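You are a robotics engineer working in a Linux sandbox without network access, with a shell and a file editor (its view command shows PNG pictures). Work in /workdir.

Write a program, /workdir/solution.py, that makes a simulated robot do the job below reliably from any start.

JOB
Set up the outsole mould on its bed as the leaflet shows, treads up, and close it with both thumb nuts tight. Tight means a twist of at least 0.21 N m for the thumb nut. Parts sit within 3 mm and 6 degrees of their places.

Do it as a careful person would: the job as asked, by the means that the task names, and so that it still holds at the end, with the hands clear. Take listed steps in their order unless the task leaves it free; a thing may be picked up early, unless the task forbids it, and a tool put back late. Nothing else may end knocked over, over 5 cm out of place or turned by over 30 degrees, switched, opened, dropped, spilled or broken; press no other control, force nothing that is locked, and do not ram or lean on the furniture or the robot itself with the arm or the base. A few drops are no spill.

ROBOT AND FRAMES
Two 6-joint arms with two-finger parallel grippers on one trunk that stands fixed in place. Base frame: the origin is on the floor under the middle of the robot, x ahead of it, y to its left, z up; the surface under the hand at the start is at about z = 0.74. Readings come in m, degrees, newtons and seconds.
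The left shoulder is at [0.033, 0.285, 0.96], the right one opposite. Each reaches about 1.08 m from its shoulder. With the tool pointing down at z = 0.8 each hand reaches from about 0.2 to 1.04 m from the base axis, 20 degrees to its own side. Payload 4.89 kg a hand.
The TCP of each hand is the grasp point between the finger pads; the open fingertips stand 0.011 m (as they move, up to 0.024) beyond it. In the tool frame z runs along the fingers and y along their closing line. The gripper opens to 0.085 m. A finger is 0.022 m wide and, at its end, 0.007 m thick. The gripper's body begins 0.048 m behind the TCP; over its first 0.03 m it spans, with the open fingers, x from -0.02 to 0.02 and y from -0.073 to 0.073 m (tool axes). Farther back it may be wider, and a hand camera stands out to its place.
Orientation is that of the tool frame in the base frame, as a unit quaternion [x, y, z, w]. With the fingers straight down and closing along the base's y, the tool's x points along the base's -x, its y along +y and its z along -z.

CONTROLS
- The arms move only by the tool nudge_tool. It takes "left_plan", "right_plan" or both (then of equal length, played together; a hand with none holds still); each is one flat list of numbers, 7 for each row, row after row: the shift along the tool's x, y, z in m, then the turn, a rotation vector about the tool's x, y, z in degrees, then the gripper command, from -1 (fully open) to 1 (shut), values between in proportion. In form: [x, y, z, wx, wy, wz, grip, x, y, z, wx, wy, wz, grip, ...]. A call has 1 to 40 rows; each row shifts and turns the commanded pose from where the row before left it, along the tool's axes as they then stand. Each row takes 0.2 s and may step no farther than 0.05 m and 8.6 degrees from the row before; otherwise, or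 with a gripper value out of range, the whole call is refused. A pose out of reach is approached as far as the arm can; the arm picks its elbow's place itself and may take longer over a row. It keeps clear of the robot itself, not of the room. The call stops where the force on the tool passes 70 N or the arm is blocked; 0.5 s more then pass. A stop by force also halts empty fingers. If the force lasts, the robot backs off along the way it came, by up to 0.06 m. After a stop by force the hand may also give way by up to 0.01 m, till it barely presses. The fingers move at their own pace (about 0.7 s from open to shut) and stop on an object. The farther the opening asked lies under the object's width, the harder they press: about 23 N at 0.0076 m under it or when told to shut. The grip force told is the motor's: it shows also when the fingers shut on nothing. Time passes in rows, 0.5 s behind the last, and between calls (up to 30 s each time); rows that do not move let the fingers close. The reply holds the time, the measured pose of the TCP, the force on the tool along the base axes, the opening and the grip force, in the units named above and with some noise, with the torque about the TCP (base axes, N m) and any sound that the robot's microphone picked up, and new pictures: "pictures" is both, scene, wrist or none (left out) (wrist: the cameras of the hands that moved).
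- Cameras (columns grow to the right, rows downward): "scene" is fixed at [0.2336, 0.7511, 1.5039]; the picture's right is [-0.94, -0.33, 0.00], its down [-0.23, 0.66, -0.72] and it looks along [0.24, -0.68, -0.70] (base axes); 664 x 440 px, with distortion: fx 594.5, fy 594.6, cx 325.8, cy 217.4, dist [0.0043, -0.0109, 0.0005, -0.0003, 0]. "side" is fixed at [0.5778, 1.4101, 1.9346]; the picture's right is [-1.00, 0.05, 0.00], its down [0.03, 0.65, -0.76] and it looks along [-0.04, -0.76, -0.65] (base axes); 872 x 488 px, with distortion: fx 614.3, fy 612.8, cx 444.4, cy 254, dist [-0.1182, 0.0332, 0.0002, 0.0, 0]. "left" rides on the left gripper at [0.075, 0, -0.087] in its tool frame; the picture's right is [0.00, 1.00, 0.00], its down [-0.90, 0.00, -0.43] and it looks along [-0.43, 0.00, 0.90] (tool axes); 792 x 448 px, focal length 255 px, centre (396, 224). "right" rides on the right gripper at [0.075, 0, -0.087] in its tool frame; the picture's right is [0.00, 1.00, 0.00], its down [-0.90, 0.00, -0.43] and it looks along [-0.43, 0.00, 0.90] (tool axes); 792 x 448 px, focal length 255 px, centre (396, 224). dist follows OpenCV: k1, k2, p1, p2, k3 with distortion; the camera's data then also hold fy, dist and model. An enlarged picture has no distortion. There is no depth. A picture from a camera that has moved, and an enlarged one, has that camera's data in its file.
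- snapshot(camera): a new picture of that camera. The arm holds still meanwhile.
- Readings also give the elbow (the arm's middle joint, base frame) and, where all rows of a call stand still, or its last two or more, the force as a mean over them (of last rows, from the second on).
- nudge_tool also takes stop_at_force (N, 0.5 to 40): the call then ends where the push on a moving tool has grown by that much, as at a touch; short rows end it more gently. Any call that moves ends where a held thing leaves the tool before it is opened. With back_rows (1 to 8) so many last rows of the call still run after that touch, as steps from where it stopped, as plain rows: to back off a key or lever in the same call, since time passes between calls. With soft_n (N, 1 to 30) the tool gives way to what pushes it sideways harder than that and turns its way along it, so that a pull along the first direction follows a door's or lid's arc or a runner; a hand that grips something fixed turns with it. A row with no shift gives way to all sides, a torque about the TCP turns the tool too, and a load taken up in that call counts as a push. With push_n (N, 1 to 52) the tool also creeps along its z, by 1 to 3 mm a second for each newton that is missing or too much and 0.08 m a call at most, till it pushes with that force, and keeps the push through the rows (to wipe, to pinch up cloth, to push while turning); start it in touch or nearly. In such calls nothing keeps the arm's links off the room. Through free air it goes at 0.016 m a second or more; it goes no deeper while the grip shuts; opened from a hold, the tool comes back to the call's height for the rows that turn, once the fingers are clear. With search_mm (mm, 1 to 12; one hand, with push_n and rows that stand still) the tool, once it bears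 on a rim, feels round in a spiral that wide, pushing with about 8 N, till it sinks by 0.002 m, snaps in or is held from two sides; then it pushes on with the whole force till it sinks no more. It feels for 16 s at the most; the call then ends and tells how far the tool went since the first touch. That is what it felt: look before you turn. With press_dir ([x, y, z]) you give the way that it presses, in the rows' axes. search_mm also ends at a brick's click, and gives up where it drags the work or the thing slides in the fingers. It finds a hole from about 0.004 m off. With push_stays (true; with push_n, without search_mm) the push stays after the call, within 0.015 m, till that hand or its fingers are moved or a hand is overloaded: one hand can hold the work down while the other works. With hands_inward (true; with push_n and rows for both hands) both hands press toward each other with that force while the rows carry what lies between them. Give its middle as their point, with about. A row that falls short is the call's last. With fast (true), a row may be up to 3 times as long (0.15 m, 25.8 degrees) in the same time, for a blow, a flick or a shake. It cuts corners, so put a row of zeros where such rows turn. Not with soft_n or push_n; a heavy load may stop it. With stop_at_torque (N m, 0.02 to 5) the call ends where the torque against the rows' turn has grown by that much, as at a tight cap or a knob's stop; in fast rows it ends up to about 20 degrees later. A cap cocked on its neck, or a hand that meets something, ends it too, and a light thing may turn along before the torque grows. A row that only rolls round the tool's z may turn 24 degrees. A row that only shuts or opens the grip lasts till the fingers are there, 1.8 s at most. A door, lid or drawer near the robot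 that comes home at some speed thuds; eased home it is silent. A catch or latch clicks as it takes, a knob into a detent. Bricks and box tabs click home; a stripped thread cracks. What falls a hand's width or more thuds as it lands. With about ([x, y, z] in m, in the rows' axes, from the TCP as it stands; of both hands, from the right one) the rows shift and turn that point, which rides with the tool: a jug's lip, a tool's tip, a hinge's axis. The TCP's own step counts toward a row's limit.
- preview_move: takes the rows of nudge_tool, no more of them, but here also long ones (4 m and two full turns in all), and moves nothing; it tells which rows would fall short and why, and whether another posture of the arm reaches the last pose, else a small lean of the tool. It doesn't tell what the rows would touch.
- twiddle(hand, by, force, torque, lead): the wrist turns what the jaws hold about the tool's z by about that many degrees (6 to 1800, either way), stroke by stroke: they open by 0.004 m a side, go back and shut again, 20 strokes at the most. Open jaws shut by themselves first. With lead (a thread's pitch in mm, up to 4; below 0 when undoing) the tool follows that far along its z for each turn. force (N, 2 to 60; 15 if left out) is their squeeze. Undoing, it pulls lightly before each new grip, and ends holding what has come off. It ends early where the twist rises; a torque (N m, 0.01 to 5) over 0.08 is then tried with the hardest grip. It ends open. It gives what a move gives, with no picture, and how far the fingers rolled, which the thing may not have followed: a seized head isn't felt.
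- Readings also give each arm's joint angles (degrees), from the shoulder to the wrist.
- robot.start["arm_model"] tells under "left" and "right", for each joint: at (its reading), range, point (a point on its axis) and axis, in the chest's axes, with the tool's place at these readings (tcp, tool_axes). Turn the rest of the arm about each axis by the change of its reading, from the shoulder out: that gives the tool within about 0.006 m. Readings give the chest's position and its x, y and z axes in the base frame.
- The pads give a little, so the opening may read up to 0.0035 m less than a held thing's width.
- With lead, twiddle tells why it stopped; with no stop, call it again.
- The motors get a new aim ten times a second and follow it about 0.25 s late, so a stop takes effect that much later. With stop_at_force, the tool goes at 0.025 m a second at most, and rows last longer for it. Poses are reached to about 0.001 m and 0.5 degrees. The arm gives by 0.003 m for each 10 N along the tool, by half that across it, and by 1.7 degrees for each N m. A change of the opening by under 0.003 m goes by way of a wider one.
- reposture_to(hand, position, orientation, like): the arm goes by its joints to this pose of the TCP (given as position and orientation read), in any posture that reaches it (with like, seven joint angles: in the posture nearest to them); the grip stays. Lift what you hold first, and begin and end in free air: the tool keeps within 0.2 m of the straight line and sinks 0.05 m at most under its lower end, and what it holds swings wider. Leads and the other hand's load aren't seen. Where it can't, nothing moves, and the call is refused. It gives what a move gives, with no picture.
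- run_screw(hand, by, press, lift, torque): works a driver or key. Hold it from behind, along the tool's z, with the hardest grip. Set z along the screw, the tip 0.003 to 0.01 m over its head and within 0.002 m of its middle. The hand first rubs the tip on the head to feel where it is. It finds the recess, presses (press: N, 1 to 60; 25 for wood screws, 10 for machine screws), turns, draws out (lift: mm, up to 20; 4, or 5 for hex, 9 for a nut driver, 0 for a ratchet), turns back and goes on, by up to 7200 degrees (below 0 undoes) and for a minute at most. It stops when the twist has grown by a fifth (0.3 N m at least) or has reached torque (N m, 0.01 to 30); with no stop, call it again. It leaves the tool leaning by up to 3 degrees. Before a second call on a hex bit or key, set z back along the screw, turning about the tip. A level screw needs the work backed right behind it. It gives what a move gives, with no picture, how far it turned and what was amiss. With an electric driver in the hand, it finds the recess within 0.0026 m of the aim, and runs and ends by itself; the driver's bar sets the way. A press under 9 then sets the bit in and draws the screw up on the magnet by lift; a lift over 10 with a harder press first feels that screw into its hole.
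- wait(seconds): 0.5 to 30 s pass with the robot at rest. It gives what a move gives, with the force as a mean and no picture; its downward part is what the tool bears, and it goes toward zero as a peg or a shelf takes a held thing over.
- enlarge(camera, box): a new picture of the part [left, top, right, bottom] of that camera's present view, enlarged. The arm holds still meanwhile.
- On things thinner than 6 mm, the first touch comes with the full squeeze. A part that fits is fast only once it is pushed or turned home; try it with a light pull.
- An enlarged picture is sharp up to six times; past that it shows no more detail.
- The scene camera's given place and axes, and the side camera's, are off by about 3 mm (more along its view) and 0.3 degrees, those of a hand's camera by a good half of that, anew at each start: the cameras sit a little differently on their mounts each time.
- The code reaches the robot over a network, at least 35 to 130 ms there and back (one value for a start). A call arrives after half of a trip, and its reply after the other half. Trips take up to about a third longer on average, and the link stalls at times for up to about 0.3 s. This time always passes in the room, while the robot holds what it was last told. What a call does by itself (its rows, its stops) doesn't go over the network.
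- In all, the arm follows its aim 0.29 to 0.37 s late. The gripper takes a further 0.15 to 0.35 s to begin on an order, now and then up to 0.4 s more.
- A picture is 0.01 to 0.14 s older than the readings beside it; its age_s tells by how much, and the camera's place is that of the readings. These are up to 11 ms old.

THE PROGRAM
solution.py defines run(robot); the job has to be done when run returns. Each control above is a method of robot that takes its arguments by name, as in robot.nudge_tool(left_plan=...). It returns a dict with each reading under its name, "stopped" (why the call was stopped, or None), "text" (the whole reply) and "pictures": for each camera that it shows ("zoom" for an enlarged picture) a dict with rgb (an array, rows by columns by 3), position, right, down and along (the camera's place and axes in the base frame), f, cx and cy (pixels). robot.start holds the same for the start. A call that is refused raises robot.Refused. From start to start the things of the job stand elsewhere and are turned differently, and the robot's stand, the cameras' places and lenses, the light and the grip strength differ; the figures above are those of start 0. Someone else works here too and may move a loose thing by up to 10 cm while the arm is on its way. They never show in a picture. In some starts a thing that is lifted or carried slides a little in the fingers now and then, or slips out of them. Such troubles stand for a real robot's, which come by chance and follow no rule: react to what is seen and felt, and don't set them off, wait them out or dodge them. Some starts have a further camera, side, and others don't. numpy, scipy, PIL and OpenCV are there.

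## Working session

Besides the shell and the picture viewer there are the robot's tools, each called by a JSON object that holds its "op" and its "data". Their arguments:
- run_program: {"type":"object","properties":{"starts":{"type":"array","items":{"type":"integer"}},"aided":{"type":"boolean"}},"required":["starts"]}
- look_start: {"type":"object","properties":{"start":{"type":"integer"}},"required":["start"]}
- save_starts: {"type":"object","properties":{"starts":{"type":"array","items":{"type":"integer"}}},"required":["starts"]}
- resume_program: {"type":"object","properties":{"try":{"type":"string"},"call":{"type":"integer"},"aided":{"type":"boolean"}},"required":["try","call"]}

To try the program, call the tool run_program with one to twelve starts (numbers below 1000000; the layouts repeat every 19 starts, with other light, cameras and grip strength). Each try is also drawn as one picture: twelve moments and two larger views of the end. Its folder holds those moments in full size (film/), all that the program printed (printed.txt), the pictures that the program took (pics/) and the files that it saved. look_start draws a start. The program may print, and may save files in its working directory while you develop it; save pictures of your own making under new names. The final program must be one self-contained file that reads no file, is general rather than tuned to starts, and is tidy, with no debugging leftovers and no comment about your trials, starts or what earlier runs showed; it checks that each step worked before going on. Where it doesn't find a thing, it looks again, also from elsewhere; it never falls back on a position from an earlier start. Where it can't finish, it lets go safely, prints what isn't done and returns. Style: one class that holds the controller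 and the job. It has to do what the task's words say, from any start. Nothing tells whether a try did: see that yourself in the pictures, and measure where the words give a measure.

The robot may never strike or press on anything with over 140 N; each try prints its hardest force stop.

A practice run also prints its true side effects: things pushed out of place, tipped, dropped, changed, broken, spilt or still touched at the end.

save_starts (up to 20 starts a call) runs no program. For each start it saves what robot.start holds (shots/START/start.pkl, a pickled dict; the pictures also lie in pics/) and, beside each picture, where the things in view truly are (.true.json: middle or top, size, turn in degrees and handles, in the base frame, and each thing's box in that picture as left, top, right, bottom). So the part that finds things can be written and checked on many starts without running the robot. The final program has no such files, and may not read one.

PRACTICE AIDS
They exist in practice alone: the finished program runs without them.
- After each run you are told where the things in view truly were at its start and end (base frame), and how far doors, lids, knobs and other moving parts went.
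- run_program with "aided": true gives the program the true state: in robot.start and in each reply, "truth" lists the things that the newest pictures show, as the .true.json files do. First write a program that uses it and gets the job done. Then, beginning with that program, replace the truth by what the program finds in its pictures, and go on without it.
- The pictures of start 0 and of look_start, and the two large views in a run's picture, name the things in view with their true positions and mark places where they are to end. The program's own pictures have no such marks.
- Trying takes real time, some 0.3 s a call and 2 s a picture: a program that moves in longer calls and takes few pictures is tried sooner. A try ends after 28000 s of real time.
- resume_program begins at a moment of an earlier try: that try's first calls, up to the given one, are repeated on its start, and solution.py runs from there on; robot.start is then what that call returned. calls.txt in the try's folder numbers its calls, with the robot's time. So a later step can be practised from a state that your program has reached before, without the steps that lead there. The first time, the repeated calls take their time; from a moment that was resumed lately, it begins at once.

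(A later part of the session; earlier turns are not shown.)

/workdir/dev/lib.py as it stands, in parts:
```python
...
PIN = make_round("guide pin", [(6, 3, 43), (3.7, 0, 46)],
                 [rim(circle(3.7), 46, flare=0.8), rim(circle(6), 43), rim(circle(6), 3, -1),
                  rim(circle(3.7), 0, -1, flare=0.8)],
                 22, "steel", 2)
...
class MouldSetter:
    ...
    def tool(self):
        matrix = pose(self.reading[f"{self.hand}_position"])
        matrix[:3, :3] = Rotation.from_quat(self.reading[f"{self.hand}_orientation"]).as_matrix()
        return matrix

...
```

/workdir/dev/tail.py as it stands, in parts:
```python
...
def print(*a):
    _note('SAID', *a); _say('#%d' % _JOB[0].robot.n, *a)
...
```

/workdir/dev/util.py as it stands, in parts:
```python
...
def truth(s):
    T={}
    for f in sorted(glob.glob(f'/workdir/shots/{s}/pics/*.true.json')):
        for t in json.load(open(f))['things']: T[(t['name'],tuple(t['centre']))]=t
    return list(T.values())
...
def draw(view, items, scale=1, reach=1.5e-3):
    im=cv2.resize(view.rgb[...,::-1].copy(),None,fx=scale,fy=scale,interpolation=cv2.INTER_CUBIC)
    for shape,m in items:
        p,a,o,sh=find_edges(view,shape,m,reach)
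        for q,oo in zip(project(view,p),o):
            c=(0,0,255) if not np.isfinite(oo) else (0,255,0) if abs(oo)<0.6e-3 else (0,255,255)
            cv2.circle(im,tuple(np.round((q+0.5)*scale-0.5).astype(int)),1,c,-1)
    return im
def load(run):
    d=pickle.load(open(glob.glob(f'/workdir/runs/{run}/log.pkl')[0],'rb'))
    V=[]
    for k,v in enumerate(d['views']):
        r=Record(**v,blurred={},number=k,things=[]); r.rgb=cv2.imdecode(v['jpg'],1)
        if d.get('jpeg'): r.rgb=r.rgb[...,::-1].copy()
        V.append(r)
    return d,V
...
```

```bash
cd /workdir; for s in 4 13 1 2 7 10 17; do echo "== $s"; grep -A400 "fill thumb nut<\[-118" runs/013_start$s/log.txt | grep -E "twidd|rolled|SITS|SAID|tighten|fill thumb" | cut -c1-230 | head -34; done
```

```text
== 4
    fill thumb nut<[-118.    0.   52.] [0. 0. 0.]>
        #284 t=663 twidd r 0 {'by': 1800, 'lead': 1.25} -> <[771.3 118.2 826.1] [-120.    -0.3   -0.6]> w=44.2 g=0 F=[-0.78, -0.14, 0.23] T=[-0.03, 0.04, 0.0] 
           TEXT ['fingers rolled: 1050.0', 'strokes: 7']
        #285 t=727 twidd r 0 {'by': 1800, 'lead': 1.25} -> <[770.5 118.  824.2] [-119.6   -1.    -0.2]> w=44.2 g=0 F=[-0.24, 0.07, -0.03] T=[0.02, 0.02, 0.0] 
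           TEXT ['fingers rolled: 900.0', 'strokes: 6']
        #286 t=765 twidd r 0 {'by': 1800, 'lead': 1.25} -> <[769.9 118.1 823. ] [-29.8  -0.4   1.3]> w=44.2 g=0 F=[-0.02, 0.2, -0.19] T=[-0.02, 0.0, -0.03] it turns too hard, or the strokes slip, at about 0.19 N m
           TEXT ['fingers rolled: 268.0', 'strokes: 4']
     SITS thumb nut 0.86 [ 0.29 -0.24 -0.32] [-0.52 -0.89 -0.  ]
    fill thumb nut<[118.   0.  52.] [0. 0. 0.]>
        #317 t=895 twidd r 0 {'by': 1800, 'lead': 1.25} -> <[ 769.9 -117.7  827.5] [-134.4    0.9   -0.2]> w=44.1 g=0 F=[0.05, 0.06, -0.08] T=[-0.04, -0.01, 0.04] 
           TEXT ['fingers rolled: 1050.0', 'strokes: 7']
        #318 t=959 twidd r 0 {'by': 1800, 'lead': 1.25} -> <[ 770.1 -117.9  823.9] [-133.8    0.1   -0.6]> w=44.1 g=0 F=[-0.05, 0.08, -0.13] T=[-0.02, -0.02, -0.02] 
           TEXT ['fingers rolled: 900.0', 'strokes: 6']
        #319 t=1002 twidd r 0 {'by': 1800, 'lead': 1.25} -> <[ 770.  -117.9  823.8] [14.3 -0.4  0.4]> w=44.1 g=0 F=[-0.05, 0.05, -0.07] T=[-0.02, -0.02, -0.01] it turns too hard, or the strokes slip, at about 0.52 N m
           TEXT ['fingers rolled: 210.0', 'strokes: 5']
     SITS thumb nut 0.86 [-0.13 -0.1  -0.45] [-0.15  0.17 -0.  ]
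    tighten
      #329 t=1030 twidd r 0 {'by': 720, 'lead': 1.25, 'torque': 0.3} -> <[ 770.1 -117.9  822.4] [13.9  0.   0.2]> w=43.0 g=0 F=[0.05, -0.09, 0.08] T=[0.01, -0.02, 0.03] the twist at the wrist rose to the torque asked for
         TEXT ['fingers rolled: 0.0', 'strokes: 2']
      #336 t=1059 twidd l 0 {'by': 720, 'lead': 1.25, 'torque': 0.3} -> <[769.7 118.2 822.8] [-32.3  -0.1  -0. ]> w=45.1 g=0 F=[-0.06, 0.21, -0.04] T=[0.01, 0.0, 0.0] the twist at the wrist rose to the torque asked for
         TEXT ['fingers rolled: 18.0', 'strokes: 2']
      #343 t=1088 twidd r 0 {'by': 720, 'lead': 1.25, 'torque': 0.3} -> <[ 769.1 -118.3  820.9] [14.4 -0.2  0.1]> w=44.1 g=0 F=[-0.01, -0.24, -0.03] T=[0.02, 0.02, 0.0] the twist at the wrist rose to the torque asked for
         TEXT ['fingers rolled: 0.0', 'strokes: 2']
      #350 t=1117 twidd l 0 {'by': 720, 'lead': 1.25, 'torque': 0.3} -> <[770.1 117.8 821.8] [-33.   -0.1  -0. ]> w=45.0 g=0 F=[0.15, 0.01, -0.03] T=[-0.02, 0.02, -0.01] the twist at the wrist rose to the torque asked for
         TEXT ['fingers rolled: 8.0', 'strokes: 2']
  SAID The mould is set up and closed.
== 13
    fill thumb nut<[-118.    0.   52.] [0. 0. 0.]>
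        #408 t=942 twidd r 0 {'by': 1800, 'lead': 1.25} -> <[569.9 118.6 826. ] [-109.6   -0.1   -0.8]> w=44.1 g=0 F=[0.08, 0.11, -0.07] T=[0.01, -0.04, 0.02] 
           TEXT ['fingers rolled: 1040.0', 'strokes: 7']
        #409 t=1005 twidd r 0 {'by': 1800, 'lead': 1.25} -> <[570.  118.1 822.8] [-119.6   -0.6   -1.1]> w=44.1 g=0 F=[-0.02, -0.03, -0.12] T=[-0.02, -0.01, 0.01] 
           TEXT ['fingers rolled: 910.0', 'strokes: 6']
        #410 t=1041 twidd r 0 {'by': 1800, 'lead': 1.25} -> <[569.6 118.4 822.6] [-7.  -0.8  1.3]> w=44.1 g=0 F=[-0.16, 0.28, -0.25] T=[-0.03, 0.02, -0.01] it turns too hard, or the strokes slip, at about 0.20 N m
           TEXT ['fingers rolled: 247.0', 'strokes: 4']
     SITS thumb nut 0.87 [ 0.15 -0.17 -0.25] [-0.47 -0.53 -0.  ]
    fill thumb nut<[118.   0.  52.] [0. 0. 0.]>
        #441 t=1171 twidd r 0 {'by': 1800, 'lead': 1.25} -> <[ 569.9 -117.9  828.1] [-135.4    0.2    0.8]> w=45.5 g=0 F=[0.15, -0.17, -0.17] T=[-0.01, 0.01, -0.02] 
           TEXT ['fingers rolled: 1050.0', 'strokes: 7']
        #442 t=1234 twidd r 0 {'by': 1800, 'lead': 1.25} -> <[ 569.8 -117.4  825.8] [-135.7    0.9    1.1]> w=45.6 g=0 F=[-0.1, 0.05, -0.07] T=[-0.01, 0.01, 0.0] 
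           TEXT ['fingers rolled: 900.0', 'strokes: 6']
        #443 t=1276 twidd r 0 {'by': 1800, 'lead': 1.25} -> <[ 569.4 -117.7  824.7] [10.3 -0.2 -1.2]> w=44.2 g=0 F=[-0.13, 0.06, -0.16] T=[-0.01, 0.03, 0.0] it turns too hard, or the strokes slip, at about 0.35 N m
           TEXT ['fingers rolled: 216.0', 'strokes: 5']
     SITS thumb nut 0.90 [0.24 0.14 0.19] [ 0.22  0.26 -0.  ]
    tighten
      #453 t=1304 twidd r 0 {'by': 720, 'lead': 1.25, 'torque': 0.3} -> <[ 569.9 -117.9  822.6] [ 0.9  0.1 -0.3]> w=43.9 g=0 F=[-0.11, -0.08, -0.27] T=[0.0, 0.02, -0.02] the twist at the wrist rose to the torque asked for
         TEXT ['fingers rolled: 15.0', 'strokes: 2']
      #459 t=1326 twidd r 0 {'by': 720, 'lead': 1.25, 'torque': 0.3} -> <[570.7 118.7 822.2] [27.3  0.   0.1]> w=43.8 g=0 F=[0.04, 0.04, 0.1] T=[0.0, 0.02, 0.0] the twist at the wrist rose to the torque asked for
         TEXT ['fingers rolled: 1.0', 'strokes: 2']
      #465 t=1349 twidd r 0 {'by': 720, 'lead': 1.25, 'torque': 0.3} -> <[ 570.2 -117.8  823. ] [-2.6  0.1  0. ]> w=45.5 g=0 F=[0.18, 0.14, 0.07] T=[0.03, 0.02, 0.03] the twist at the wrist rose to the torque asked for
         TEXT ['fingers rolled: 9.0', 'strokes: 2']
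      #471 t=1372 twidd r 0 {'by': 720, 'lead': 1.25, 'torque': 0.3} -> <[570.2 118.5 821.9] [28.  -0.1 -0.2]> w=43.8 g=0 F=[0.03, -0.05, -0.04] T=[0.0, 0.0, -0.03] the twist at the wrist rose to the torque asked for
         TEXT ['fingers rolled: 1.0', 'strokes: 2']
  SAID The mould is set up and closed.
== 1
    fill thumb nut<[-118.    0.   52.] [0. 0. 0.]>
   SAID Looking again: the thumb nut slipped out of the fingers.
    fill thumb nut<[-118.    0.   52.] [0. 0. 0.]>
        #626 t=1382 twidd r 0 {'by': 1800, 'lead': 1.25} -> <[770.  118.  824.4] [-120.3   -0.4   -0.7]> w=43.3 g=0 F=[0.08, 0.0, -0.2] T=[0.01, -0.01, 0.02] 
           TEXT ['fingers rolled: 1050.0', 'strokes: 7']
        #627 t=1446 twidd r 0 {'by': 1800, 'lead': 1.25} -> <[769.3 118.4 821.7] [-120.    -0.2    0.3]> w=43.3 g=0 F=[0.79, 0.12, -0.39] T=[0.04, -0.03, -0.02] 
           TEXT ['fingers rolled: 900.0', 'strokes: 6']
        #628 t=1510 twidd r 0 {'by': 1800, 'lead': 1.25} -> <[770.  118.1 821.2] [165.5   0.4   0.2]> w=43.3 g=0 F=[-0.04, 0.05, -0.09] T=[-0.02, -0.01, 0.0] it turns too hard, or the strokes slip, at about 0.69 N m
           TEXT ['fingers rolled: 435.0', 'strokes: 7']
     SITS thumb nut 0.82 [-0.27 -0.07 -0.97] [-0.37 -0.14  0.  ]
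    fill thumb nut<[118.   0.  52.] [0. 0. 0.]>
        #660 t=1646 twidd r 0 {'by': 1800, 'lead': 1.25} -> <[ 770.1 -117.3  835.9] [-135.4    1.7    0.3]> w=43.7 g=0 F=[0.03, -0.01, 0.18] T=[0.01, -0.01, 0.01] 
           TEXT ['fingers rolled: 1050.0', 'strokes: 7']
        #661 t=1708 twidd r 0 {'by': 1800, 'lead': 1.25} -> <[ 769.4 -117.8  838.1] [-135.7    2.5    0.3]> w=43.7 g=0 F=[0.09, 0.1, 0.15] T=[-0.02, 0.03, 0.02] 
           TEXT ['fingers rolled: 900.0', 'strokes: 6']
        #662 t=1771 twidd r 0 {'by': 1800, 'lead': 1.25} -> <[ 768.9 -117.9  841.4] [-135.7    2.3    0.3]> w=42.9 g=0 F=[0.13, -0.02, 0.3] T=[0.02, 0.02, -0.01] 
           TEXT ['fingers rolled: 900.0', 'strokes: 6']
        #663 t=1774 twidd r 0 {'by': 1800, 'lead': 1.25} -> <[ 765.3 -115.9  843.5] [-135.8    1.9    0.2]> w=0.0 g=34 F=[-0.2, -0.03, 0.04] T=[-0.01, -0.01, 0.0] the jaws are shut, and hold nothing
           TEXT ['fingers rolled: 0.0', 'strokes: 0']
     SITS thumb nut 0.21 [2.65 1.2  0.43] [-0.18 -0.41 -0.  ]
   SAID Looking again: the thumb nut does not sit in its place.
    fill thumb nut<[118.   0.  52.] [0. 0. 0.]>
   SAID Looking again: there is no way to grip the thumb nut.
== 2
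    fill thumb nut<[-118.    0.   52.] [0. 0. 0.]>
        #335 t=785 twidd r 0 {'by': 1800, 'lead': 1.25} -> <[620.3 118.6 826.1] [-120.    -0.8   -0.5]> w=43.8 g=0 F=[0.06, -0.14, 0.02] T=[0.0, 0.0, 0.03] 
           TEXT ['fingers rolled: 1050.0', 'strokes: 7']
        #336 t=852 twidd r 0 {'by': 1800, 'lead': 1.25} -> <[620.5 118.8 822.5] [-120.    -0.9   -0.6]> w=43.8 g=0 F=[0.08, -0.1, -0.08] T=[0.01, 0.0, 0.03] 
           TEXT ['fingers rolled: 900.0', 'strokes: 6']
        #337 t=934 twidd r 0 {'by': 1800, 'lead': 1.25} -> <[620.4 118.1 821.1] [138.2   0.6  -0.4]> w=42.6 g=0 F=[-0.03, 0.06, 0.05] T=[-0.01, 0.01, -0.01] it turns too hard, or the strokes slip, at about 0.63 N m
           TEXT ['fingers rolled: 398.0', 'strokes: 10']
     SITS thumb nut 0.90 [ 0.26 -0.03 -0.75] [-0.71  0.09 -0.  ]
    fill thumb nut<[118.   0.  52.] [0. 0. 0.]>
        #356 t=1042 twidd r 0 {'by': 1800, 'lead': 1.25} -> <[ 621.3 -119.   838. ] [-135.     1.3    0.3]> w=43.7 g=0 F=[0.14, -0.01, 0.7] T=[-0.01, 0.01, 0.03] 
           TEXT ['fingers rolled: 1050.0', 'strokes: 7']
        #357 t=1107 twidd r 0 {'by': 1800, 'lead': 1.25} -> <[ 620.8 -119.4  841. ] [-135.6    0.9   -0.2]> w=44.1 g=0 F=[-0.01, -0.08, 0.02] T=[-0.02, -0.01, 0.0] 
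           TEXT ['fingers rolled: 900.0', 'strokes: 6']
        #358 t=1171 twidd r 0 {'by': 1800, 'lead': 1.25} -> <[ 621.  -119.5  841.5] [-135.3    1.1   -0.8]> w=42.7 g=0 F=[-0.11, -0.03, 0.07] T=[0.02, 0.03, -0.02] 
           TEXT ['fingers rolled: 900.0', 'strokes: 6']
        #359 t=1213 twidd r 0 {'by': 1800, 'lead': 1.25} -> <[ 621.3 -119.7  842.7] [44.6 -0.7  1. ]> w=0.0 g=30 F=[-0.28, -0.11, 0.15] T=[0.02, 0.01, 0.02] the grip shut on nothing
           TEXT ['fingers rolled: 360.0', 'strokes: 3']
     SITS thumb nut 0.18 [1.36 2.39 0.46] [-0.03  0.32  0.  ]
   SAID Looking again: the thumb nut does not sit in its place.
    fill thumb nut<[118.   0.  52.] [0. 0. 0.]>
        #413 t=1380 twidd r 0 {'by': 1800, 'lead': 1.25} -> <[ 621.8 -117.8  834.4] [-135.6    1.2   -1. ]> w=43.9 g=0 F=[0.01, -0.15, 0.35] T=[-0.03, 0.04, 0.0] 
           TEXT ['fingers rolled: 1050.0', 'strokes: 7']
        #414 t=1445 twidd r 0 {'by': 1800, 'lead': 1.25} -> <[ 621.9 -118.8  835.6] [-135.4    1.3   -1.3]> w=43.1 g=0 F=[-0.1, -0.22, 0.5] T=[0.0, -0.04, 0.0] 
           TEXT ['fingers rolled: 900.0', 'strokes: 6']
        #415 t=1509 twidd r 0 {'by': 1800, 'lead': 1.25} -> <[ 620.5 -118.4  838.1] [-135.3    1.6   -1.8]> w=43.7 g=0 F=[-0.07, 0.1, -0.1] T=[0.01, 0.02, -0.01] 
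           TEXT ['fingers rolled: 900.0', 'strokes: 6']
        #416 t=1574 twidd r 0 {'by': 1800, 'lead': 1.25} -> <[ 620.1 -117.4  838.9] [-135.6    1.8   -1.4]> w=43.5 g=0 F=[0.12, 0.25, 0.33] T=[0.01, -0.01, -0.02] 
           TEXT ['fingers rolled: 900.0', 'strokes: 6']
        #417 t=1639 twidd r 0 {'by': 1800, 'lead': 1.25} -> <[ 619.2 -115.9  840.4] [-135.4    2.3   -1.8]> w=43.5 g=0 F=[0.07, -0.12, 0.25] T=[0.0, 0.01, 0.0] 
           TEXT ['fingers rolled: 900.0', 'strokes: 6']
        #418 t=1703 twidd r 0 {'by': 1800, 'lead': 1.25} -> <[ 619.9 -115.7  839.6] [-135.3    2.6   -2.1]> w=43.5 g=0 F=[0.03, 0.01, 0.35] T=[0.0, 0.01, -0.01] 
           TEXT ['fingers rolled: 900.0', 'strokes: 6']
   SAID Looking again: the thumb nut does not run down its stud.
    fill thumb nut<[118.   0.  52.] [0. 0. 0.]>
== 7
    fill thumb nut<[-118.    0.   52.] [0. 0. 0.]>
        #352 t=817 twidd r 0 {'by': 1800, 'lead': 1.25} -> <[770.1 117.5 823.7] [-120.5   -0.2    0.3]> w=45.1 g=0 F=[-0.11, -0.03, -0.01] T=[-0.01, 0.01, -0.02] 
           TEXT ['fingers rolled: 1050.0', 'strokes: 7']
        #353 t=880 twidd r 0 {'by': 1800, 'lead': 1.25} -> <[769.9 117.8 821.6] [-120.5    0.3    0.9]> w=44.3 g=0 F=[-0.13, 0.02, -0.03] T=[0.03, 0.0, -0.01] 
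           TEXT ['fingers rolled: 900.0', 'strokes: 6']
        #354 t=927 twidd r 0 {'by': 1800, 'lead': 1.25} -> <[769.8 117.9 820.5] [19.   0.2 -0.8]> w=43.8 g=0 F=[0.03, 0.17, 0.1] T=[-0.01, 0.01, 0.0] it turns too hard, or the strokes slip, at about 0.45 N m
           TEXT ['fingers rolled: 400.0', 'strokes: 5']
     SITS thumb nut 0.85 [-0.17 -0.02 -0.37] [-0.61  0.13 -0.  ]
    fill thumb nut<[118.   0.  52.] [0. 0. 0.]>
        #373 t=1035 twidd r 0 {'by': 1800, 'lead': 1.25} -> <[ 769.7 -116.9  833.6] [-135.2    1.6   -0.7]> w=45.2 g=0 F=[-0.01, 0.1, 0.32] T=[0.0, 0.01, 0.0] 
           TEXT ['fingers rolled: 1050.0', 'strokes: 7']
        #374 t=1099 twidd r 0 {'by': 1800, 'lead': 1.25} -> <[ 770.  -118.2  834.8] [-135.2    2.    -1.2]> w=44.9 g=0 F=[0.18, 0.04, 0.43] T=[0.02, 0.02, -0.04] 
           TEXT ['fingers rolled: 900.0', 'strokes: 6']
        #375 t=1163 twidd r 0 {'by': 1800, 'lead': 1.25} -> <[ 770.  -117.5  836.4] [-135.4    2.1   -1.6]> w=44.9 g=0 F=[-0.06, -0.09, -0.13] T=[-0.02, -0.01, 0.01] 
           TEXT ['fingers rolled: 900.0', 'strokes: 6']
        #376 t=1226 twidd r 0 {'by': 1800, 'lead': 1.25} -> <[ 770.2 -117.1  835.2] [-135.4    2.    -1.8]> w=44.0 g=0 F=[-0.18, 0.05, 0.23] T=[0.0, 0.0, 0.02] 
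           TEXT ['fingers rolled: 900.0', 'strokes: 6']
        #377 t=1288 twidd r 0 {'by': 1800, 'lead': 1.25} -> <[ 770.2 -116.7  836.5] [-136.     2.1   -2.6]> w=44.0 g=0 F=[0.05, 0.06, 0.07] T=[-0.01, 0.0, 0.0] 
           TEXT ['fingers rolled: 900.0', 'strokes: 6']
        #378 t=1351 twidd r 0 {'by': 1800, 'lead': 1.25} -> <[ 770.3 -116.4  836.3] [-136.3    1.8   -1.9]> w=44.0 g=0 F=[0.03, 0.07, 0.53] T=[0.0, 0.02, -0.04] 
           TEXT ['fingers rolled: 900.0', 'strokes: 6']
   SAID Looking again: the thumb nut does not run down its stud.
    fill thumb nut<[118.   0.  52.] [0. 0. 0.]>
        #439 t=1547 twidd r 0 {'by': 1800, 'lead': 1.25} -> <[ 768.9 -119.2  836.5] [-135.3    1.7    1.7]> w=44.1 g=0 F=[0.01, 0.03, 0.23] T=[0.01, 0.0, -0.01] 
           TEXT ['fingers rolled: 1050.0', 'strokes: 7']
        #440 t=1610 twidd r 0 {'by': 1800, 'lead': 1.25} -> <[ 767.3 -118.   840.5] [44.6 -0.8 -1.3]> w=0.0 g=23 F=[0.11, -0.03, -0.05] T=[0.02, -0.01, 0.04] the grip shut on nothing
           TEXT ['fingers rolled: 720.0', 'strokes: 5']
     SITS thumb nut 0.22 [1.15 1.65 0.42] [-0.07 -0.17  0.  ]
   SAID Looking again: the thumb nut does not sit in its place.
    fill thumb nut<[118.   0.  52.] [0. 0. 0.]>
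   SAID Looking again: there is no way to grip the thumb nut.
== 10
    fill thumb nut<[-118.    0.   52.] [0. 0. 0.]>
        #397 t=904 twidd r 0 {'by': 1800, 'lead': 1.25} -> <[619.6 118.3 826.1] [-119.6    0.4    0.4]> w=45.0 g=0 F=[-0.01, 0.11, 0.24] T=[-0.03, -0.03, 0.05] 
           TEXT ['fingers rolled: 1050.0', 'strokes: 7']
        #398 t=966 twidd r 0 {'by': 1800, 'lead': 1.25} -> <[619.9 117.7 823.5] [-119.7   -0.1    0.1]> w=43.5 g=0 F=[0.06, 0.2, 0.02] T=[0.01, 0.0, -0.01] 
           TEXT ['fingers rolled: 900.0', 'strokes: 6']
        #399 t=1048 twidd r 0 {'by': 1800, 'lead': 1.25} -> <[620.2 117.8 823.4] [127.    0.1  -0.6]> w=42.7 g=0 F=[0.0, -0.26, -0.08] T=[0.0, 0.0, -0.03] it turns too hard, or the strokes slip, at about 0.68 N m
           TEXT ['fingers rolled: 406.0', 'strokes: 10']
     SITS thumb nut 0.88 [ 0.09 -0.36 -0.72] [-0.82 -0.08 -0.  ]
    fill thumb nut<[118.   0.  52.] [0. 0. 0.]>
        #418 t=1156 twidd r 0 {'by': 1800, 'lead': 1.25} -> <[ 621.5 -117.1  836.4] [-136.     0.3   -0.4]> w=44.5 g=0 F=[0.06, -0.02, 0.34] T=[0.02, 0.02, -0.03] 
           TEXT ['fingers rolled: 1050.0', 'strokes: 7']
        #419 t=1222 twidd r 0 {'by': 1800, 'lead': 1.25} -> <[ 621.4 -118.   839.8] [-136.4   -0.1   -0.8]> w=44.5 g=0 F=[-0.08, 0.2, -0.02] T=[0.02, -0.01, -0.01] 
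           TEXT ['fingers rolled: 900.0', 'strokes: 6']
        #420 t=1264 twidd r 0 {'by': 1800, 'lead': 1.25} -> <[ 621.  -118.4  843.6] [43.6  0.1  0.2]> w=0.2 g=30 F=[0.36, 0.49, 1.38] T=[0.01, -0.02, 0.0] the grip shut on nothing
           TEXT ['fingers rolled: 360.0', 'strokes: 3']
     SITS thumb nut 0.32 [1.09 2.27 2.06] [0.31 0.07 0.  ]
   SAID Looking again: the thumb nut does not sit in its place.
    fill thumb nut<[118.   0.  52.] [0. 0. 0.]>
        #494 t=1491 twidd r 0 {'by': 1800, 'lead': 1.25} -> <[ 624.3 -117.2  834.9] [-135.8    0.    -3.3]> w=42.9 g=0 F=[-0.19, 0.06, 0.35] T=[-0.03, -0.03, 0.03] 
           TEXT ['fingers rolled: 1050.0', 'strokes: 7']
        #495 t=1555 twidd r 0 {'by': 1800, 'lead': 1.25} -> <[ 624.5 -118.1  835.1] [-136.1   -0.5   -3.1]> w=42.9 g=0 F=[-0.17, 0.14, 0.41] T=[0.0, 0.04, -0.01] 
           TEXT ['fingers rolled: 900.0', 'strokes: 6']
        #496 t=1617 twidd r 0 {'by': 1800, 'lead': 1.25} -> <[ 622.6 -116.6  835. ] [-136.1   -0.5   -3. ]> w=43.5 g=0 F=[-0.07, 0.04, 0.1] T=[-0.02, 0.02, 0.0] 
           TEXT ['fingers rolled: 900.0', 'strokes: 6']
        #497 t=1680 twidd r 0 {'by': 1800, 'lead': 1.25} -> <[ 622.6 -116.8  835.7] [-136.6   -0.8   -2.5]> w=43.9 g=0 F=[-0.07, 0.11, 0.66] T=[0.0, -0.01, -0.04] 
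           TEXT ['fingers rolled: 900.0', 'strokes: 6']
        #498 t=1743 twidd r 0 {'by': 1800, 'lead': 1.25} -> <[ 623.6 -116.5  837. ] [-137.    -0.5   -2.6]> w=43.5 g=0 F=[0.19, -0.06, 0.12] T=[-0.03, 0.01, -0.03] 
           TEXT ['fingers rolled: 900.0', 'strokes: 6']
        #499 t=1806 twidd r 0 {'by': 1800, 'lead': 1.25} -> <[ 624.1 -118.   836.8] [-137.5   -1.1   -2.4]> w=43.5 g=0 F=[0.14, 0.0, 0.19] T=[0.02, 0.0, -0.01] 
           TEXT ['fingers rolled: 900.0', 'strokes: 6']
   SAID Looking again: the thumb nut does not run down its stud.
    fill thumb nut<[118.   0.  52.] [0. 0. 0.]>
== 17
    fill thumb nut<[-118.    0.   52.] [0. 0. 0.]>
   SAID Looking again: the thumb nut slipped out of the fingers.
    fill thumb nut<[-118.    0.   52.] [0. 0. 0.]>
        #687 t=1624 twidd r 0 {'by': 1800, 'lead': 1.25} -> <[569.8  68.2 826.2] [-119.2   -0.2   -0.3]> w=44.3 g=0 F=[0.19, 0.03, 0.01] T=[0.04, 0.02, 0.03] 
           TEXT ['fingers rolled: 1050.0', 'strokes: 7']
        #688 t=1687 twidd r 0 {'by': 1800, 'lead': 1.25} -> <[570.6  68.5 823.9] [-119.    -0.8   -0.2]> w=43.7 g=0 F=[0.21, -0.06, 0.1] T=[0.01, 0.01, 0.0] 
           TEXT ['fingers rolled: 900.0', 'strokes: 6']
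        #689 t=1770 twidd r 0 {'by': 1800, 'lead': 1.25} -> <[570.3  68.1 823. ] [123.2   0.5  -0.8]> w=43.2 g=0 F=[-0.01, -0.09, -0.1] T=[0.0, -0.03, -0.01] it turns too hard, or the strokes slip, at about 0.63 N m
           TEXT ['fingers rolled: 407.0', 'strokes: 10']
     SITS thumb nut 0.87 [ 0.4  -0.   -0.29] [-0.39 -0.27 -0.  ]
    fill thumb nut<[118.   0.  52.] [0. 0. 0.]>
   SAID Looking again: there is no way to grip the thumb nut.
    fill thumb nut<[118.   0.  52.] [0. 0. 0.]>
        #741 t=1926 twidd l 0 {'by': 1800, 'lead': 1.25} -> <[ 570.4 -168.5  840.7] [-15.1   0.7   0.8]> w=17.3 g=40 F=[0.05, 0.28, 1.94] T=[-0.03, 0.02, 0.0] the grip shut on nothing
           TEXT ['fingers rolled: 870.0', 'strokes: 6']
     SITS thumb nut 0.52 [ 2.94 -0.21  3.47] [0.55 0.31 0.  ]
   SAID Looking again: the thumb nut does not sit in its place.
    fill thumb nut<[118.   0.  52.] [0. 0. 0.]>
        #811 t=2141 twidd r 0 {'by': 1800, 'lead': 1.25} -> <[ 571.5 -170.1  835.7] [-135.4    1.     2.1]> w=43.5 g=0 F=[0.15, 0.11, -0.04] T=[0.0, 0.0, 0.0] 
           TEXT ['fingers rolled: 1050.0', 'strokes: 7']
        #812 t=2183 twidd r 0 {'by': 1800, 'lead': 1.25} -> <[ 571.6 -170.5  841.4] [44.6 -1.4 -2.6]> w=17.3 g=40 F=[-0.22, 0.16, 2.44] T=[-0.02, -0.05, 0.03] the grip shut on nothing
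           TEXT ['fingers rolled: 360.0', 'strokes: 3']
     SITS thumb nut 0.53 [ 1.03  3.31 -0.86] [ 0.14 -0.59  0.  ]
   SAID Looking again: the thumb nut does not sit in its place.
```

```bash
cd /workdir; ls runs/013_start4; cat runs/013_start4/printed.txt | tail -20; tail -5 runs/013_start4/calls.txt | cut -c1-300; cd dev; python3 -c "
from util import *
d,V=load('013_start4')
for t in V[-1].truth[0]['things'] if isinstance(V[-1].truth[0],dict) else V[-1].truth[0]: print(t)
" | cut -c1-400
```

```text
calls.txt
film
film.png
log.pkl
log.txt
pics
printed.txt
solution.py
#353 The mould is set up and closed.
349 1103.5 s nudge_tool
350 1117.0 s twiddle
351 1118.5 s nudge_tool
352 1120.7 s nudge_tool
353 1125.0 s nudge_tool
{'name': 'heel tread insert', 'centre': [0.77, 0.055, 0.767], 'size': [0.052, 0.057, 0.016], 'yaw': -90.0, 'tilt': 0, 'foot_top_z': [0.759, 0.775]}
{'name': 'arch tread insert', 'centre': [0.771, 0.002, 0.767], 'size': [0.055, 0.067, 0.016], 'yaw': -90.0, 'tilt': 0, 'foot_top_z': [0.759, 0.775]}
{'name': 'toe tread insert', 'centre': [0.771, -0.055, 0.767], 'size': [0.055, 0.068, 0.016], 'yaw': -90.0, 'tilt': 0, 'foot_top_z': [0.759, 0.775]}
{'name': 'size button', 'centre': [0.771, 0.001, 0.769], 'size': [0.015, 0.015, 0.019], 'yaw': 4.0, 'tilt': 0, 'foot_top_z': [0.759, 0.778]}
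{'name': 'guide pin', 'centre': [0.817, -0.078, 0.776], 'size': [0.012, 0.012, 0.046], 'yaw': -41.0, 'tilt': 2, 'foot_top_z': [0.753, 0.799]}
{'name': 'guide pin', 'centre': [0.723, 0.078, 0.776], 'size': [0.012, 0.012, 0.046], 'yaw': 24.0, 'tilt': 0, 'foot_top_z': [0.753, 0.799]}
{'name': 'guide pin', 'centre': [0.817, 0.078, 0.776], 'size': [0.012, 0.012, 0.046], 'yaw': -167.0, 'tilt': 0, 'foot_top_z': [0.753, 0.799]}
{'name': 'guide pin', 'centre': [0.723, -0.078, 0.776], 'size': [0.012, 0.012, 0.046], 'yaw': -169.0, 'tilt': 1, 'foot_top_z': [0.753, 0.799]}
{'name': 'side ring', 'centre': [0.739, 0.0, 0.775], 'size': [0.2, 0.062, 0.02], 'yaw': -90.0, 'tilt': 0, 'foot_top_z': [0.765, 0.785]}
{'name': 'side ring', 'centre': [0.801, -0.001, 0.775], 'size': [0.2, 0.062, 0.02], 'yaw': -90.0, 'tilt': 0, 'foot_top_z': [0.765, 0.785]}
{'name': 'mould lid', 'centre': [0.77, -0.001, 0.801], 'size': [0.272, 0.124, 0.033], 'yaw': -91.0, 'tilt': 0, 'foot_top_z': [0.785, 0.818]}
{'name': 'sprue bush', 'centre': [0.77, 0.059, 0.795], 'size': [0.022, 0.022, 0.019], 'yaw': -36.0, 'tilt': 0, 'foot_top_z': [0.785, 0.804]}
{'name': 'thumb nut', 'centre': [0.77, 0.118, 0.8], 'size': [0.03, 0.029, 0.016], 'yaw': 113.0, 'tilt': 0, 'foot_top_z': [0.792, 0.808]}
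{'name': 'thumb nut', 'centre': [0.77, -0.118, 0.8], 'size': [0.03, 0.029, 0.016], 'yaw': -128.0, 'tilt': 0, 'foot_top_z': [0.792, 0.808]}
{'name': 'leaflet', 'centre': [1.081, -0.076, 0.873], 'size': [0.42, 0.193, 0.265], 'yaw': -90.0, 'tilt': 0, 'foot_top_z': [0.74, 1.005]}
```

```bash
cd /workdir; for s in 1 7 15 17; do echo "== $s"; grep -B22 "cannot be set down" runs/013_start$s/log.txt | grep -v "joints allow" | grep -E "direct_plan \{|HOLD|SAID|put" | cut -c1-230; done
```

```text
== 1
      = direct_plan {part=size button<[ 889.9 -400.2  740. ] [ 0.  0. 15.]> hand=right width=0.0150 hold=<[ 0.   0.  35.5] [-30.   0.  -0.]> cost=3.8565} 
       HOLD size button [0.93 0.93] [-0.1   0.05  0.02] [-0.01 -0.03  0.  ]
      put f 0.0090 0
   SAID Looking again: the size button cannot be set down as it is held.
      = direct_plan {part=size button<[ 890.3 -398.6  740. ] [-0. -0. -0.]> hand=right width=0.0150 hold=<[-0.   0.  35.5] [-15.   0.  -0.]> cost=4.1354} 
       HOLD size button [0.9 0.9] [0.02 0.1  0.03] [-0.01  0.03 -0.  ]
      put f 0.0090 0
   SAID Looking again: the size button cannot be set down as it is held.
== 7
      = direct_plan {part=toe insert<[658.  -37.9 740. ] [ -0.    0.  -47.5]> hand=left width=0.0675 hold=<[-16.9   1.   25. ] [-6. -0.  0.]> cost=6.2083} 
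       HOLD toe insert [0.83 0.93] [ 0.51  0.35 -0.87] [-0.32 -0.78  0.49]
      put f 0.0060 8
   SAID Looking again: the toe insert cannot be set down as it is held.
== 15
      = direct_plan {part=heel insert<[459.7 -17.5 740. ] [  0.    0.  177.5]> hand=left width=0.0566 hold=<[-14.4  -0.   27.7] [180.   0.  -0.]> cost=3.7285} 
       HOLD heel insert [0.94 0.94] [-0.23  0.08 -0.23] [ 0.01 -0.42 -0.16]
      put f 0.0060 8
   SAID Looking again: the heel insert cannot be set down as it is held.
== 17
       HOLD sprue bush [0.83 0.91] [0.08 0.81 0.09] [0.02 0.11 0.02]
      put f 0 3
   SAID Looking again: the sprue bush cannot be set down as it is held.
```

```bash
cd /workdir; grep -E "SAID|HOLD|SEEN|SITS|^    fill|= hunt|hunt|PART guide|= relay" runs/013_start15/log.txt | cut -c1-200 | sed -n '/guide pin<\[-78/,$p' | head -120
```

```text
    fill guide pin<[-78.  47.  13.] [0. 0. 0.]>
       SEEN guide pin 0.81 <[723.6  37.2 740. ] [ 0. -0.  0.]>
       HOLD guide pin [0.77 0.77] [ 0.11 -0.19  0.02] [ 0.01  0.   -0.  ]
       HOLD guide pin [0.79 0.79] [ 0.07 -0.04  0.  ] [ 0.01  0.02 -0.  ]
     SITS guide pin 0.72 [ 0.36 -0.07 -0.87] [ 0.6  -0.18 -0.  ]
    fill guide pin<[78. 47. 13.] [0. 0. 0.]>
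       SEEN guide pin 0.78 <[ 708.2 -186.5  740. ] [-0. -0. -0.]>
       HOLD guide pin [0.74 0.74] [ 0.15 -0.3  -0.  ] [0.02 0.09 0.  ]
       HOLD guide pin [0.67 0.71] [ 0.1  -0.13  0.01] [-0.01  0.    0.  ]
     SITS guide pin 0.69 [ 0.1   0.46 -1.11] [ 0.46 -0.03 -0.  ]
    fill guide pin<[-78. -47.  13.] [0. 0. 0.]>
       SEEN guide pin 0.74 <[ 330.8 -373.6  740. ] [ 0. -0. -0.]>
       HOLD guide pin [0.68 0.81] [-1.69  0.04  3.39] [0.12 0.96 0.01]
       HOLD guide pin [0.58 0.68] [-7.44  0.25  1.12] [-0.16 -7.4  -0.05]
       HOLD guide pin [0.52 0.63] [-1.63 -0.03  2.53] [ 0.01  0.5  -0.03]
       HOLD guide pin [0.61 0.62] [ 0.11 -0.    0.01] [-0.02  0.11 -0.01]
     SITS guide pin 0.29 [-0.95 -1.23  0.13] [-1.11 -0.57  0.  ]
   SAID Looking again: the guide pin does not sit in its place.
    hunt guide pin [view89, view90, view91 ...16] [ 0.2  -0.58  0.94  0.53]
    = hunt None (35.6s)
     PART guide pin<[ 745.7 -337.2  740. ] [ 0. -0. -0.]>
     PART guide pin<[644.5 139.4 761.2] [ 67.2 -67.  -70.5]>
    fill guide pin<[-78. -47.  13.] [0. 0. 0.]>
       SEEN guide pin 0.68 <[ 745.4 -337.   740. ] [-0. -0. -0.]>
       HOLD guide pin [0.76 0.76] [-0.08  0.37 -0.05] [-0.06  0.09  0.  ]
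       HOLD guide pin [0.7  0.78] [ 0.75  0.18 -0.55] [-0.02 -0.37 -0.01]
   SAID Looking again: the guide pin does not go down into its place.
    hunt guide pin [view126, view127, view128 ...16] [ 0.2  -0.58  0.94  0.53]
    = hunt None (30.7s)
     PART guide pin<[ 745.8 -337.4  740. ] [-0. -0. -0.]>
     PART guide pin<[ 888.1 -380.7  749.2] [ 90.5 -16.1 -15.7]>
    fill guide pin<[-78. -47.  13.] [0. 0. 0.]>
       SEEN guide pin 0.70 <[ 745.6 -337.3  740. ] [-0. -0.  0.]>
       HOLD guide pin [0.7  0.72] [0.21 0.12 0.04] [-0.    0.03  0.  ]
       HOLD guide pin [0.63 0.72] [-0.92  0.03  2.39] [-0.03  1.64  0.  ]
       HOLD guide pin [0.59 0.63] [-0.    0.07 -0.01] [-0.02 -0.02  0.  ]
   SAID Looking again: the guide pin does not go down into its place.
    hunt guide pin [view164, view165, view166 ...16] [ 0.2  -0.58  0.94  0.53]
    = hunt None (29.9s)
     PART guide pin<[ 739.8 -337.3  740. ] [ 0. -0. -0.]>
     PART guide pin<[ 628.3 -389.   755.4] [89.2 -0.6 -0.6]>
    fill guide pin<[-78. -47.  13.] [0. 0. 0.]>
       SEEN guide pin 0.71 <[ 739.6 -337.4  740. ] [ 0. -0. -0.]>
       HOLD guide pin [0.75 0.75] [ 0.02 -0.21 -0.01] [ 0.01  0.05 -0.  ]
       HOLD guide pin [0.75 0.77] [-0.   -0.11 -0.02] [-0.    0.05  0.  ]
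   SAID Looking again: the guide pin does not go down into its place.
    hunt guide pin [view201, view202, view203 ...16] [ 0.2  -0.58  0.94  0.53]
    = hunt None (31.5s)
     PART guide pin<[805.2 390.5 740. ] [ 0. -0. -0.]>
     PART guide pin<[ 627.3 -435.1  757.4] [  0.2 128.5 125.8]>
    fill guide pin<[-78. -47.  13.] [0. 0. 0.]>
       SEEN guide pin 0.22 <[806.5 392.7 740. ] [ 0. -0.  0.]>
   SAID Looking again: the guide pin is no longer where it was.
    hunt guide pin [view236, view237, view238 ...16] [ 0.2  -0.58  0.94  0.53]
    = hunt None (27.5s)
     PART guide pin<[804.8 390.7 740. ] [ 0. -0.  0.]>
     PART guide pin<[764.1 284.6 770.3] [  1.7 124.4 128.5]>
    fill guide pin<[-78. -47.  13.] [0. 0. 0.]>
       SEEN guide pin 0.26 <[805.6 392.1 740. ] [ 0. -0.  0.]>
   SAID Looking again: the guide pin is no longer where it was.
    hunt guide pin [view271, view272, view273 ...16] [ 0.2  -0.58  0.94  0.53]
    = hunt None (27.7s)
    hunt guide pin [view271, view272, view273 ...16] [ 0.2  -0.58  0.94  0.53]
    = hunt None (37.1s)
     PART guide pin<[745.7 438.6 745.1] [73.7 67.5 64. ]>
     PART guide pin<[768.2 341.9 772.2] [88.1 -3.  -3. ]>
    fill guide pin<[-78. -47.  13.] [0. 0. 0.]>
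  SAID Stopping: there is no way to grip the guide pin.
  SAID Not done: the guide pin is not in its place; the guide pin is not in its place; the blue side ring is not in its place; the yellow side ring is not in its place; the lid is not in its place; th
```

```bash
cd /workdir; grep -A60 "SEEN guide pin 0.74 <\[ 330.8" runs/013_start15/log.txt | grep -v "joints allow" | cut -c1-220; cd dev; python3 -c "
from util import *
d,V=load('013_start15')
def pins(v):
    if not v.truth: return None
    T=v.truth[0]; T=T['things'] if isinstance(T,dict) else T
    return [(t['centre'],t['tilt'],t['yaw']) for t in T if t['name']=='guide pin']
for v in V[80:135]:
    print(v.number,v.by[1:4],pins(v))
" | cut -c1-260 | awk 'NR<12 || NR%6==0'
```

```text
       SEEN guide pin 0.74 <[ 330.8 -373.6  740. ] [ 0. -0. -0.]>
       #229 t=488 nudge r 2  -> <[ 333.6 -372.7  785.6] [15.1 -0.2 15.1]> w=12.2 g=32 F=[-0.34, 0.02, -0.07] T=[0.01, -0.02, 0.01] 
       #230 t=492 nudge r 11  -> <[ 333.4 -371.7  868.8] [15.1 -0.3 15.1]> w=12.2 g=33 F=[-0.06, -0.23, -0.47] T=[-0.02, 0.01, -0.01] 
       check_hold
        #231 view83
       HOLD guide pin [0.68 0.81] [-1.69  0.04  3.39] [0.12 0.96 0.01]
       = check_hold 0.0041 
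      put f 0.0120 8
       #232 t=496 nudge r 17  -> <[525.8  79.2 873.6] [29.9 -0.2 14. ]> w=12.2 g=33 F=[0.15, 0.33, -0.23] T=[-0.01, 0.0, -0.02] 
       #233 t=499 nudge r 14 {'stop_at_force': 4} -> <[524.8  77.4 827.4] [29.9 -0.2 14. ]> w=12.2 g=32 F=[0.11, 0.34, -0.43] T=[-0.01, 0.0, -0.04] 
       check_hold
        #234 view84
       HOLD guide pin [0.58 0.68] [-7.44  0.25  1.12] [-0.16 -7.4  -0.05]
       = check_hold 0.0078 
       #235 t=502 nudge r 9  -> <[525.6  78.2 875.7] [29.9 -0.2 14. ]> w=12.2 g=32 F=[0.16, 0.15, -0.39] T=[0.0, -0.01, 0.02] 
       #236 t=504 nudge r 5  -> <[524.6  78.4 876.6] [30.1  0.1 21.8]> w=12.2 g=33 F=[-0.16, -0.12, -0.04] T=[-0.01, -0.02, 0.0] 
       #237 t=507 nudge r 14 {'stop_at_force': 4} -> <[525.   78.1 829.5] [30.  -0.4 21.6]> w=12.2 g=33 F=[0.26, 0.17, -0.55] T=[0.01, 0.03, 0.0] 
       check_hold
        #238 view85
       HOLD guide pin [0.52 0.63] [-1.63 -0.03  2.53] [ 0.01  0.5  -0.03]
       = check_hold 0.0032 
       #239 t=510 nudge r 9  -> <[524.6  77.7 879.7] [30.  -0.4 21.6]> w=12.2 g=33 F=[-0.09, 0.18, -0.5] T=[0.0, 0.01, 0.02] 
       #240 t=511 nudge r 3  -> <[522.   77.8 879.7] [30.1 -0.2 21.2]> w=12.2 g=33 F=[-0.24, 0.35, -0.39] T=[-0.02, -0.01, 0.0] 
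       #241 t=515 nudge r 14 {'stop_at_force': 4} -> <[522.9  78.3 831.5] [30.1 -0.  20.8]> w=12.2 g=33 F=[-0.07, 0.03, -0.53] T=[-0.03, 0.04, 0.04] 
       check_hold
        #242 view86
       HOLD guide pin [0.61 0.62] [ 0.11 -0.    0.01] [-0.02  0.11 -0.01]
       = check_hold 0.0001 
       #243 t=517 nudge r 6 {'stop_at_force': 4} -> <[523.2  78.4 823.4] [30.1 -0.  20.8]> w=12.2 g=33 F=[0.14, 0.43, -0.46] T=[-0.03, 0.01, 0.0] 
       #244 t=520 nudge r 15 {'stop_at_force': 8} -> <[523.7  78.3 810.5] [30.2 -0.  20.8]> w=12.2 g=33 F=[0.8, 0.3, 1.7] T=[0.06, 0.0, -0.01] stopped in row 11 (right hand): the force on the tool changed by as much as w
      = put <[523.   77.9 752.9] [-0.  0. 15.]> 
      release
       #245 t=522 nudge r 2  -> <[523.7  78.4 810.4] [30.1 -0.2 21.2]> w=22.5 g=0 F=[-0.08, 0.04, 0.17] T=[-0.03, -0.01, 0.0] 
       #246 t=524 nudge r 8  -> <[522.6  78.5 848.5] [30.1 -0.2 21.2]> w=22.5 g=0 F=[-0.17, -0.18, -0.08] T=[0.0, 0.02, 0.0] 
     = fetch guide pin<[523.6  78.5 755. ] [ 0.3 -0.  15.1]> 
     #247 t=526 nudge r 7  -> <[527.  150.  885.1] [30.1 -0.1  0. ]> w=85.2 g=0 F=[-0.1, 0.44, 0.04] T=[0.01, 0.04, 0.03] 
     #248 view87
     #249 t=528 nudge r 8  -> <[586.8  45.7 886.1] [30.1 -0.1  0. ]> w=85.2 g=0 F=[-0.08, -0.38, -0.13] T=[0.02, -0.01, 0.01] 
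     #250 view88
     sits guide pin<[523.6  78.5 755. ] [ 0.3 -0.  15.1]> guide pin<[-78. -47.  13.] [0. 0. 0.]> [view87, view88]
     SITS guide pin 0.29 [-0.95 -1.23  0.13] [-1.11 -0.57  0.  ]
     = sits False 
   SAID Looking again: the guide pin does not sit in its place.
   let_go
    release
80 ['look_round', 'fill', 'assemble'] [([0.331, -0.374, 0.763], 0, -164.0), ([0.617, 0.078, 0.776], 0, -35.0), ([0.617, -0.078, 0.776], 0, -112.0), ([0.746, -0.337, 0.763], 0, -149.0)]
81 ['look_round', 'fill', 'assemble'] [([0.331, -0.374, 0.763], 0, -164.0), ([0.617, 0.078, 0.776], 0, -35.0), ([0.617, -0.078, 0.776], 0, -112.0), ([0.746, -0.337, 0.763], 0, -149.0)]
82 ['reach', 'pick', 'fetch'] [([0.331, -0.374, 0.763], 0, -164.0), ([0.617, 0.078, 0.776], 0, -35.0), ([0.617, -0.078, 0.776], 0, -112.0), ([0.746, -0.337, 0.763], 0, -149.0)]
83 ['check_hold', 'pick', 'fetch'] [([0.331, -0.373, 0.846], 0, -163.0), ([0.617, 0.078, 0.776], 0, -35.0), ([0.617, -0.078, 0.776], 0, -112.0), ([0.746, -0.337, 0.763], 0, -149.0)]
84 ['check_hold', 'put', 'fetch'] [([0.523, 0.076, 0.805], 1, -149.0), ([0.617, 0.078, 0.776], 0, -35.0), ([0.617, -0.078, 0.776], 0, -112.0), ([0.746, -0.337, 0.763], 0, -149.0)]
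85 ['check_hold', 'put', 'fetch'] [([0.52, 0.075, 0.807], 7, -148.0), ([0.617, 0.078, 0.776], 0, -35.0), ([0.617, -0.078, 0.776], 0, -112.0), ([0.746, -0.337, 0.763], 0, -149.0)]
86 ['check_hold', 'put', 'fetch'] [([0.519, 0.076, 0.809], 6, -148.0), ([0.617, 0.078, 0.776], 0, -35.0), ([0.617, -0.078, 0.776], 0, -112.0), ([0.746, -0.337, 0.763], 0, -149.0)]
87 ['look_round', 'fill', 'assemble'] [([0.538, 0.086, 0.771], 90, 119.0), ([0.617, 0.078, 0.776], 0, -35.0), ([0.617, -0.078, 0.776], 0, -112.0), ([0.746, -0.337, 0.763], 0, -149.0)]
88 ['look_round', 'fill', 'assemble'] [([0.538, 0.086, 0.771], 90, 119.0), ([0.617, 0.078, 0.776], 0, -35.0), ([0.617, -0.078, 0.776], 0, -112.0), ([0.746, -0.337, 0.763], 0, -149.0)]
89 ['survey', 'work', 'run'] [([0.538, 0.086, 0.771], 90, 119.0), ([0.617, 0.078, 0.776], 0, -35.0), ([0.617, -0.078, 0.776], 0, -112.0), ([0.746, -0.337, 0.763], 0, -149.0)]
90 ['survey', 'work', 'run'] [([0.538, 0.086, 0.771], 90, 119.0), ([0.617, 0.078, 0.776], 0, -35.0), ([0.617, -0.078, 0.776], 0, -112.0), ([0.746, -0.337, 0.763], 0, -149.0)]
91 ['survey', 'work', 'run'] [([0.538, 0.086, 0.771], 90, 119.0), ([0.617, 0.078, 0.776], 0, -35.0), ([0.617, -0.078, 0.776], 0, -112.0), ([0.746, -0.337, 0.763], 0, -149.0)]
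97 ['survey', 'work', 'run'] [([0.538, 0.086, 0.771], 90, 119.0), ([0.617, 0.078, 0.776], 0, -35.0), ([0.617, -0.078, 0.776], 0, -112.0), ([0.746, -0.337, 0.763], 0, -149.0)]
103 ['survey', 'work', 'run'] [([0.538, 0.086, 0.771], 90, 119.0), ([0.617, 0.078, 0.776], 0, -35.0), ([0.617, -0.078, 0.776], 0, -112.0), ([0.746, -0.337, 0.763], 0, -149.0)]
109 ['look_round', 'hunt', 'survey'] [([0.538, 0.086, 0.771], 90, 119.0), ([0.617, 0.078, 0.776], 0, -35.0), ([0.617, -0.078, 0.776], 0, -112.0), ([0.746, -0.337, 0.763], 0, -149.0)]
115 ['look_round', 'hunt', 'survey'] [([0.538, 0.086, 0.771], 90, 119.0), ([0.617, 0.078, 0.776], 0, -35.0), ([0.617, -0.078, 0.776], 0, -112.0), ([0.746, -0.337, 0.763], 0, -149.0)]
121 ['look_round', 'hunt', 'survey'] [([0.538, 0.086, 0.771], 90, 119.0), ([0.617, 0.078, 0.776], 0, -35.0), ([0.617, -0.078, 0.776], 0, -112.0), ([0.746, -0.337, 0.763], 0, -149.0)]
127 ['survey', 'work', 'run'] [([0.541, 0.087, 0.771], 90, -56.0), ([0.617, 0.078, 0.776], 0, -35.0), ([0.617, -0.078, 0.776], 0, -112.0), ([0.746, -0.338, 0.763], 0, -147.0)]
133 ['survey', 'work', 'run'] [([0.541, 0.087, 0.771], 90, -56.0), ([0.617, 0.078, 0.776], 0, -35.0), ([0.617, -0.078, 0.776], 0, -112.0), ([0.746, -0.338, 0.763], 0, -147.0)]
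```

```bash
cd /workdir/dev; python3 -c "
from util import *
d,V=load('013_start15')
ims=[]
for k in (83,84):
    v=V[k]; before=v.tool@v.held[1]
    after=V[k+1].held[1]
    ims+= [v.rgb[...,::-1], draw(v,[(PIN,v.tool@V[83].held[1])]), draw(v,[(PIN,v.tool@after)])]
ims=[i[:,200:600] for i in ims]
cv2.imwrite('/tmp/a.png',np.vstack([np.hstack(ims[:3]),np.hstack(ims[3:])]))
"
```

```text
(no output)
```

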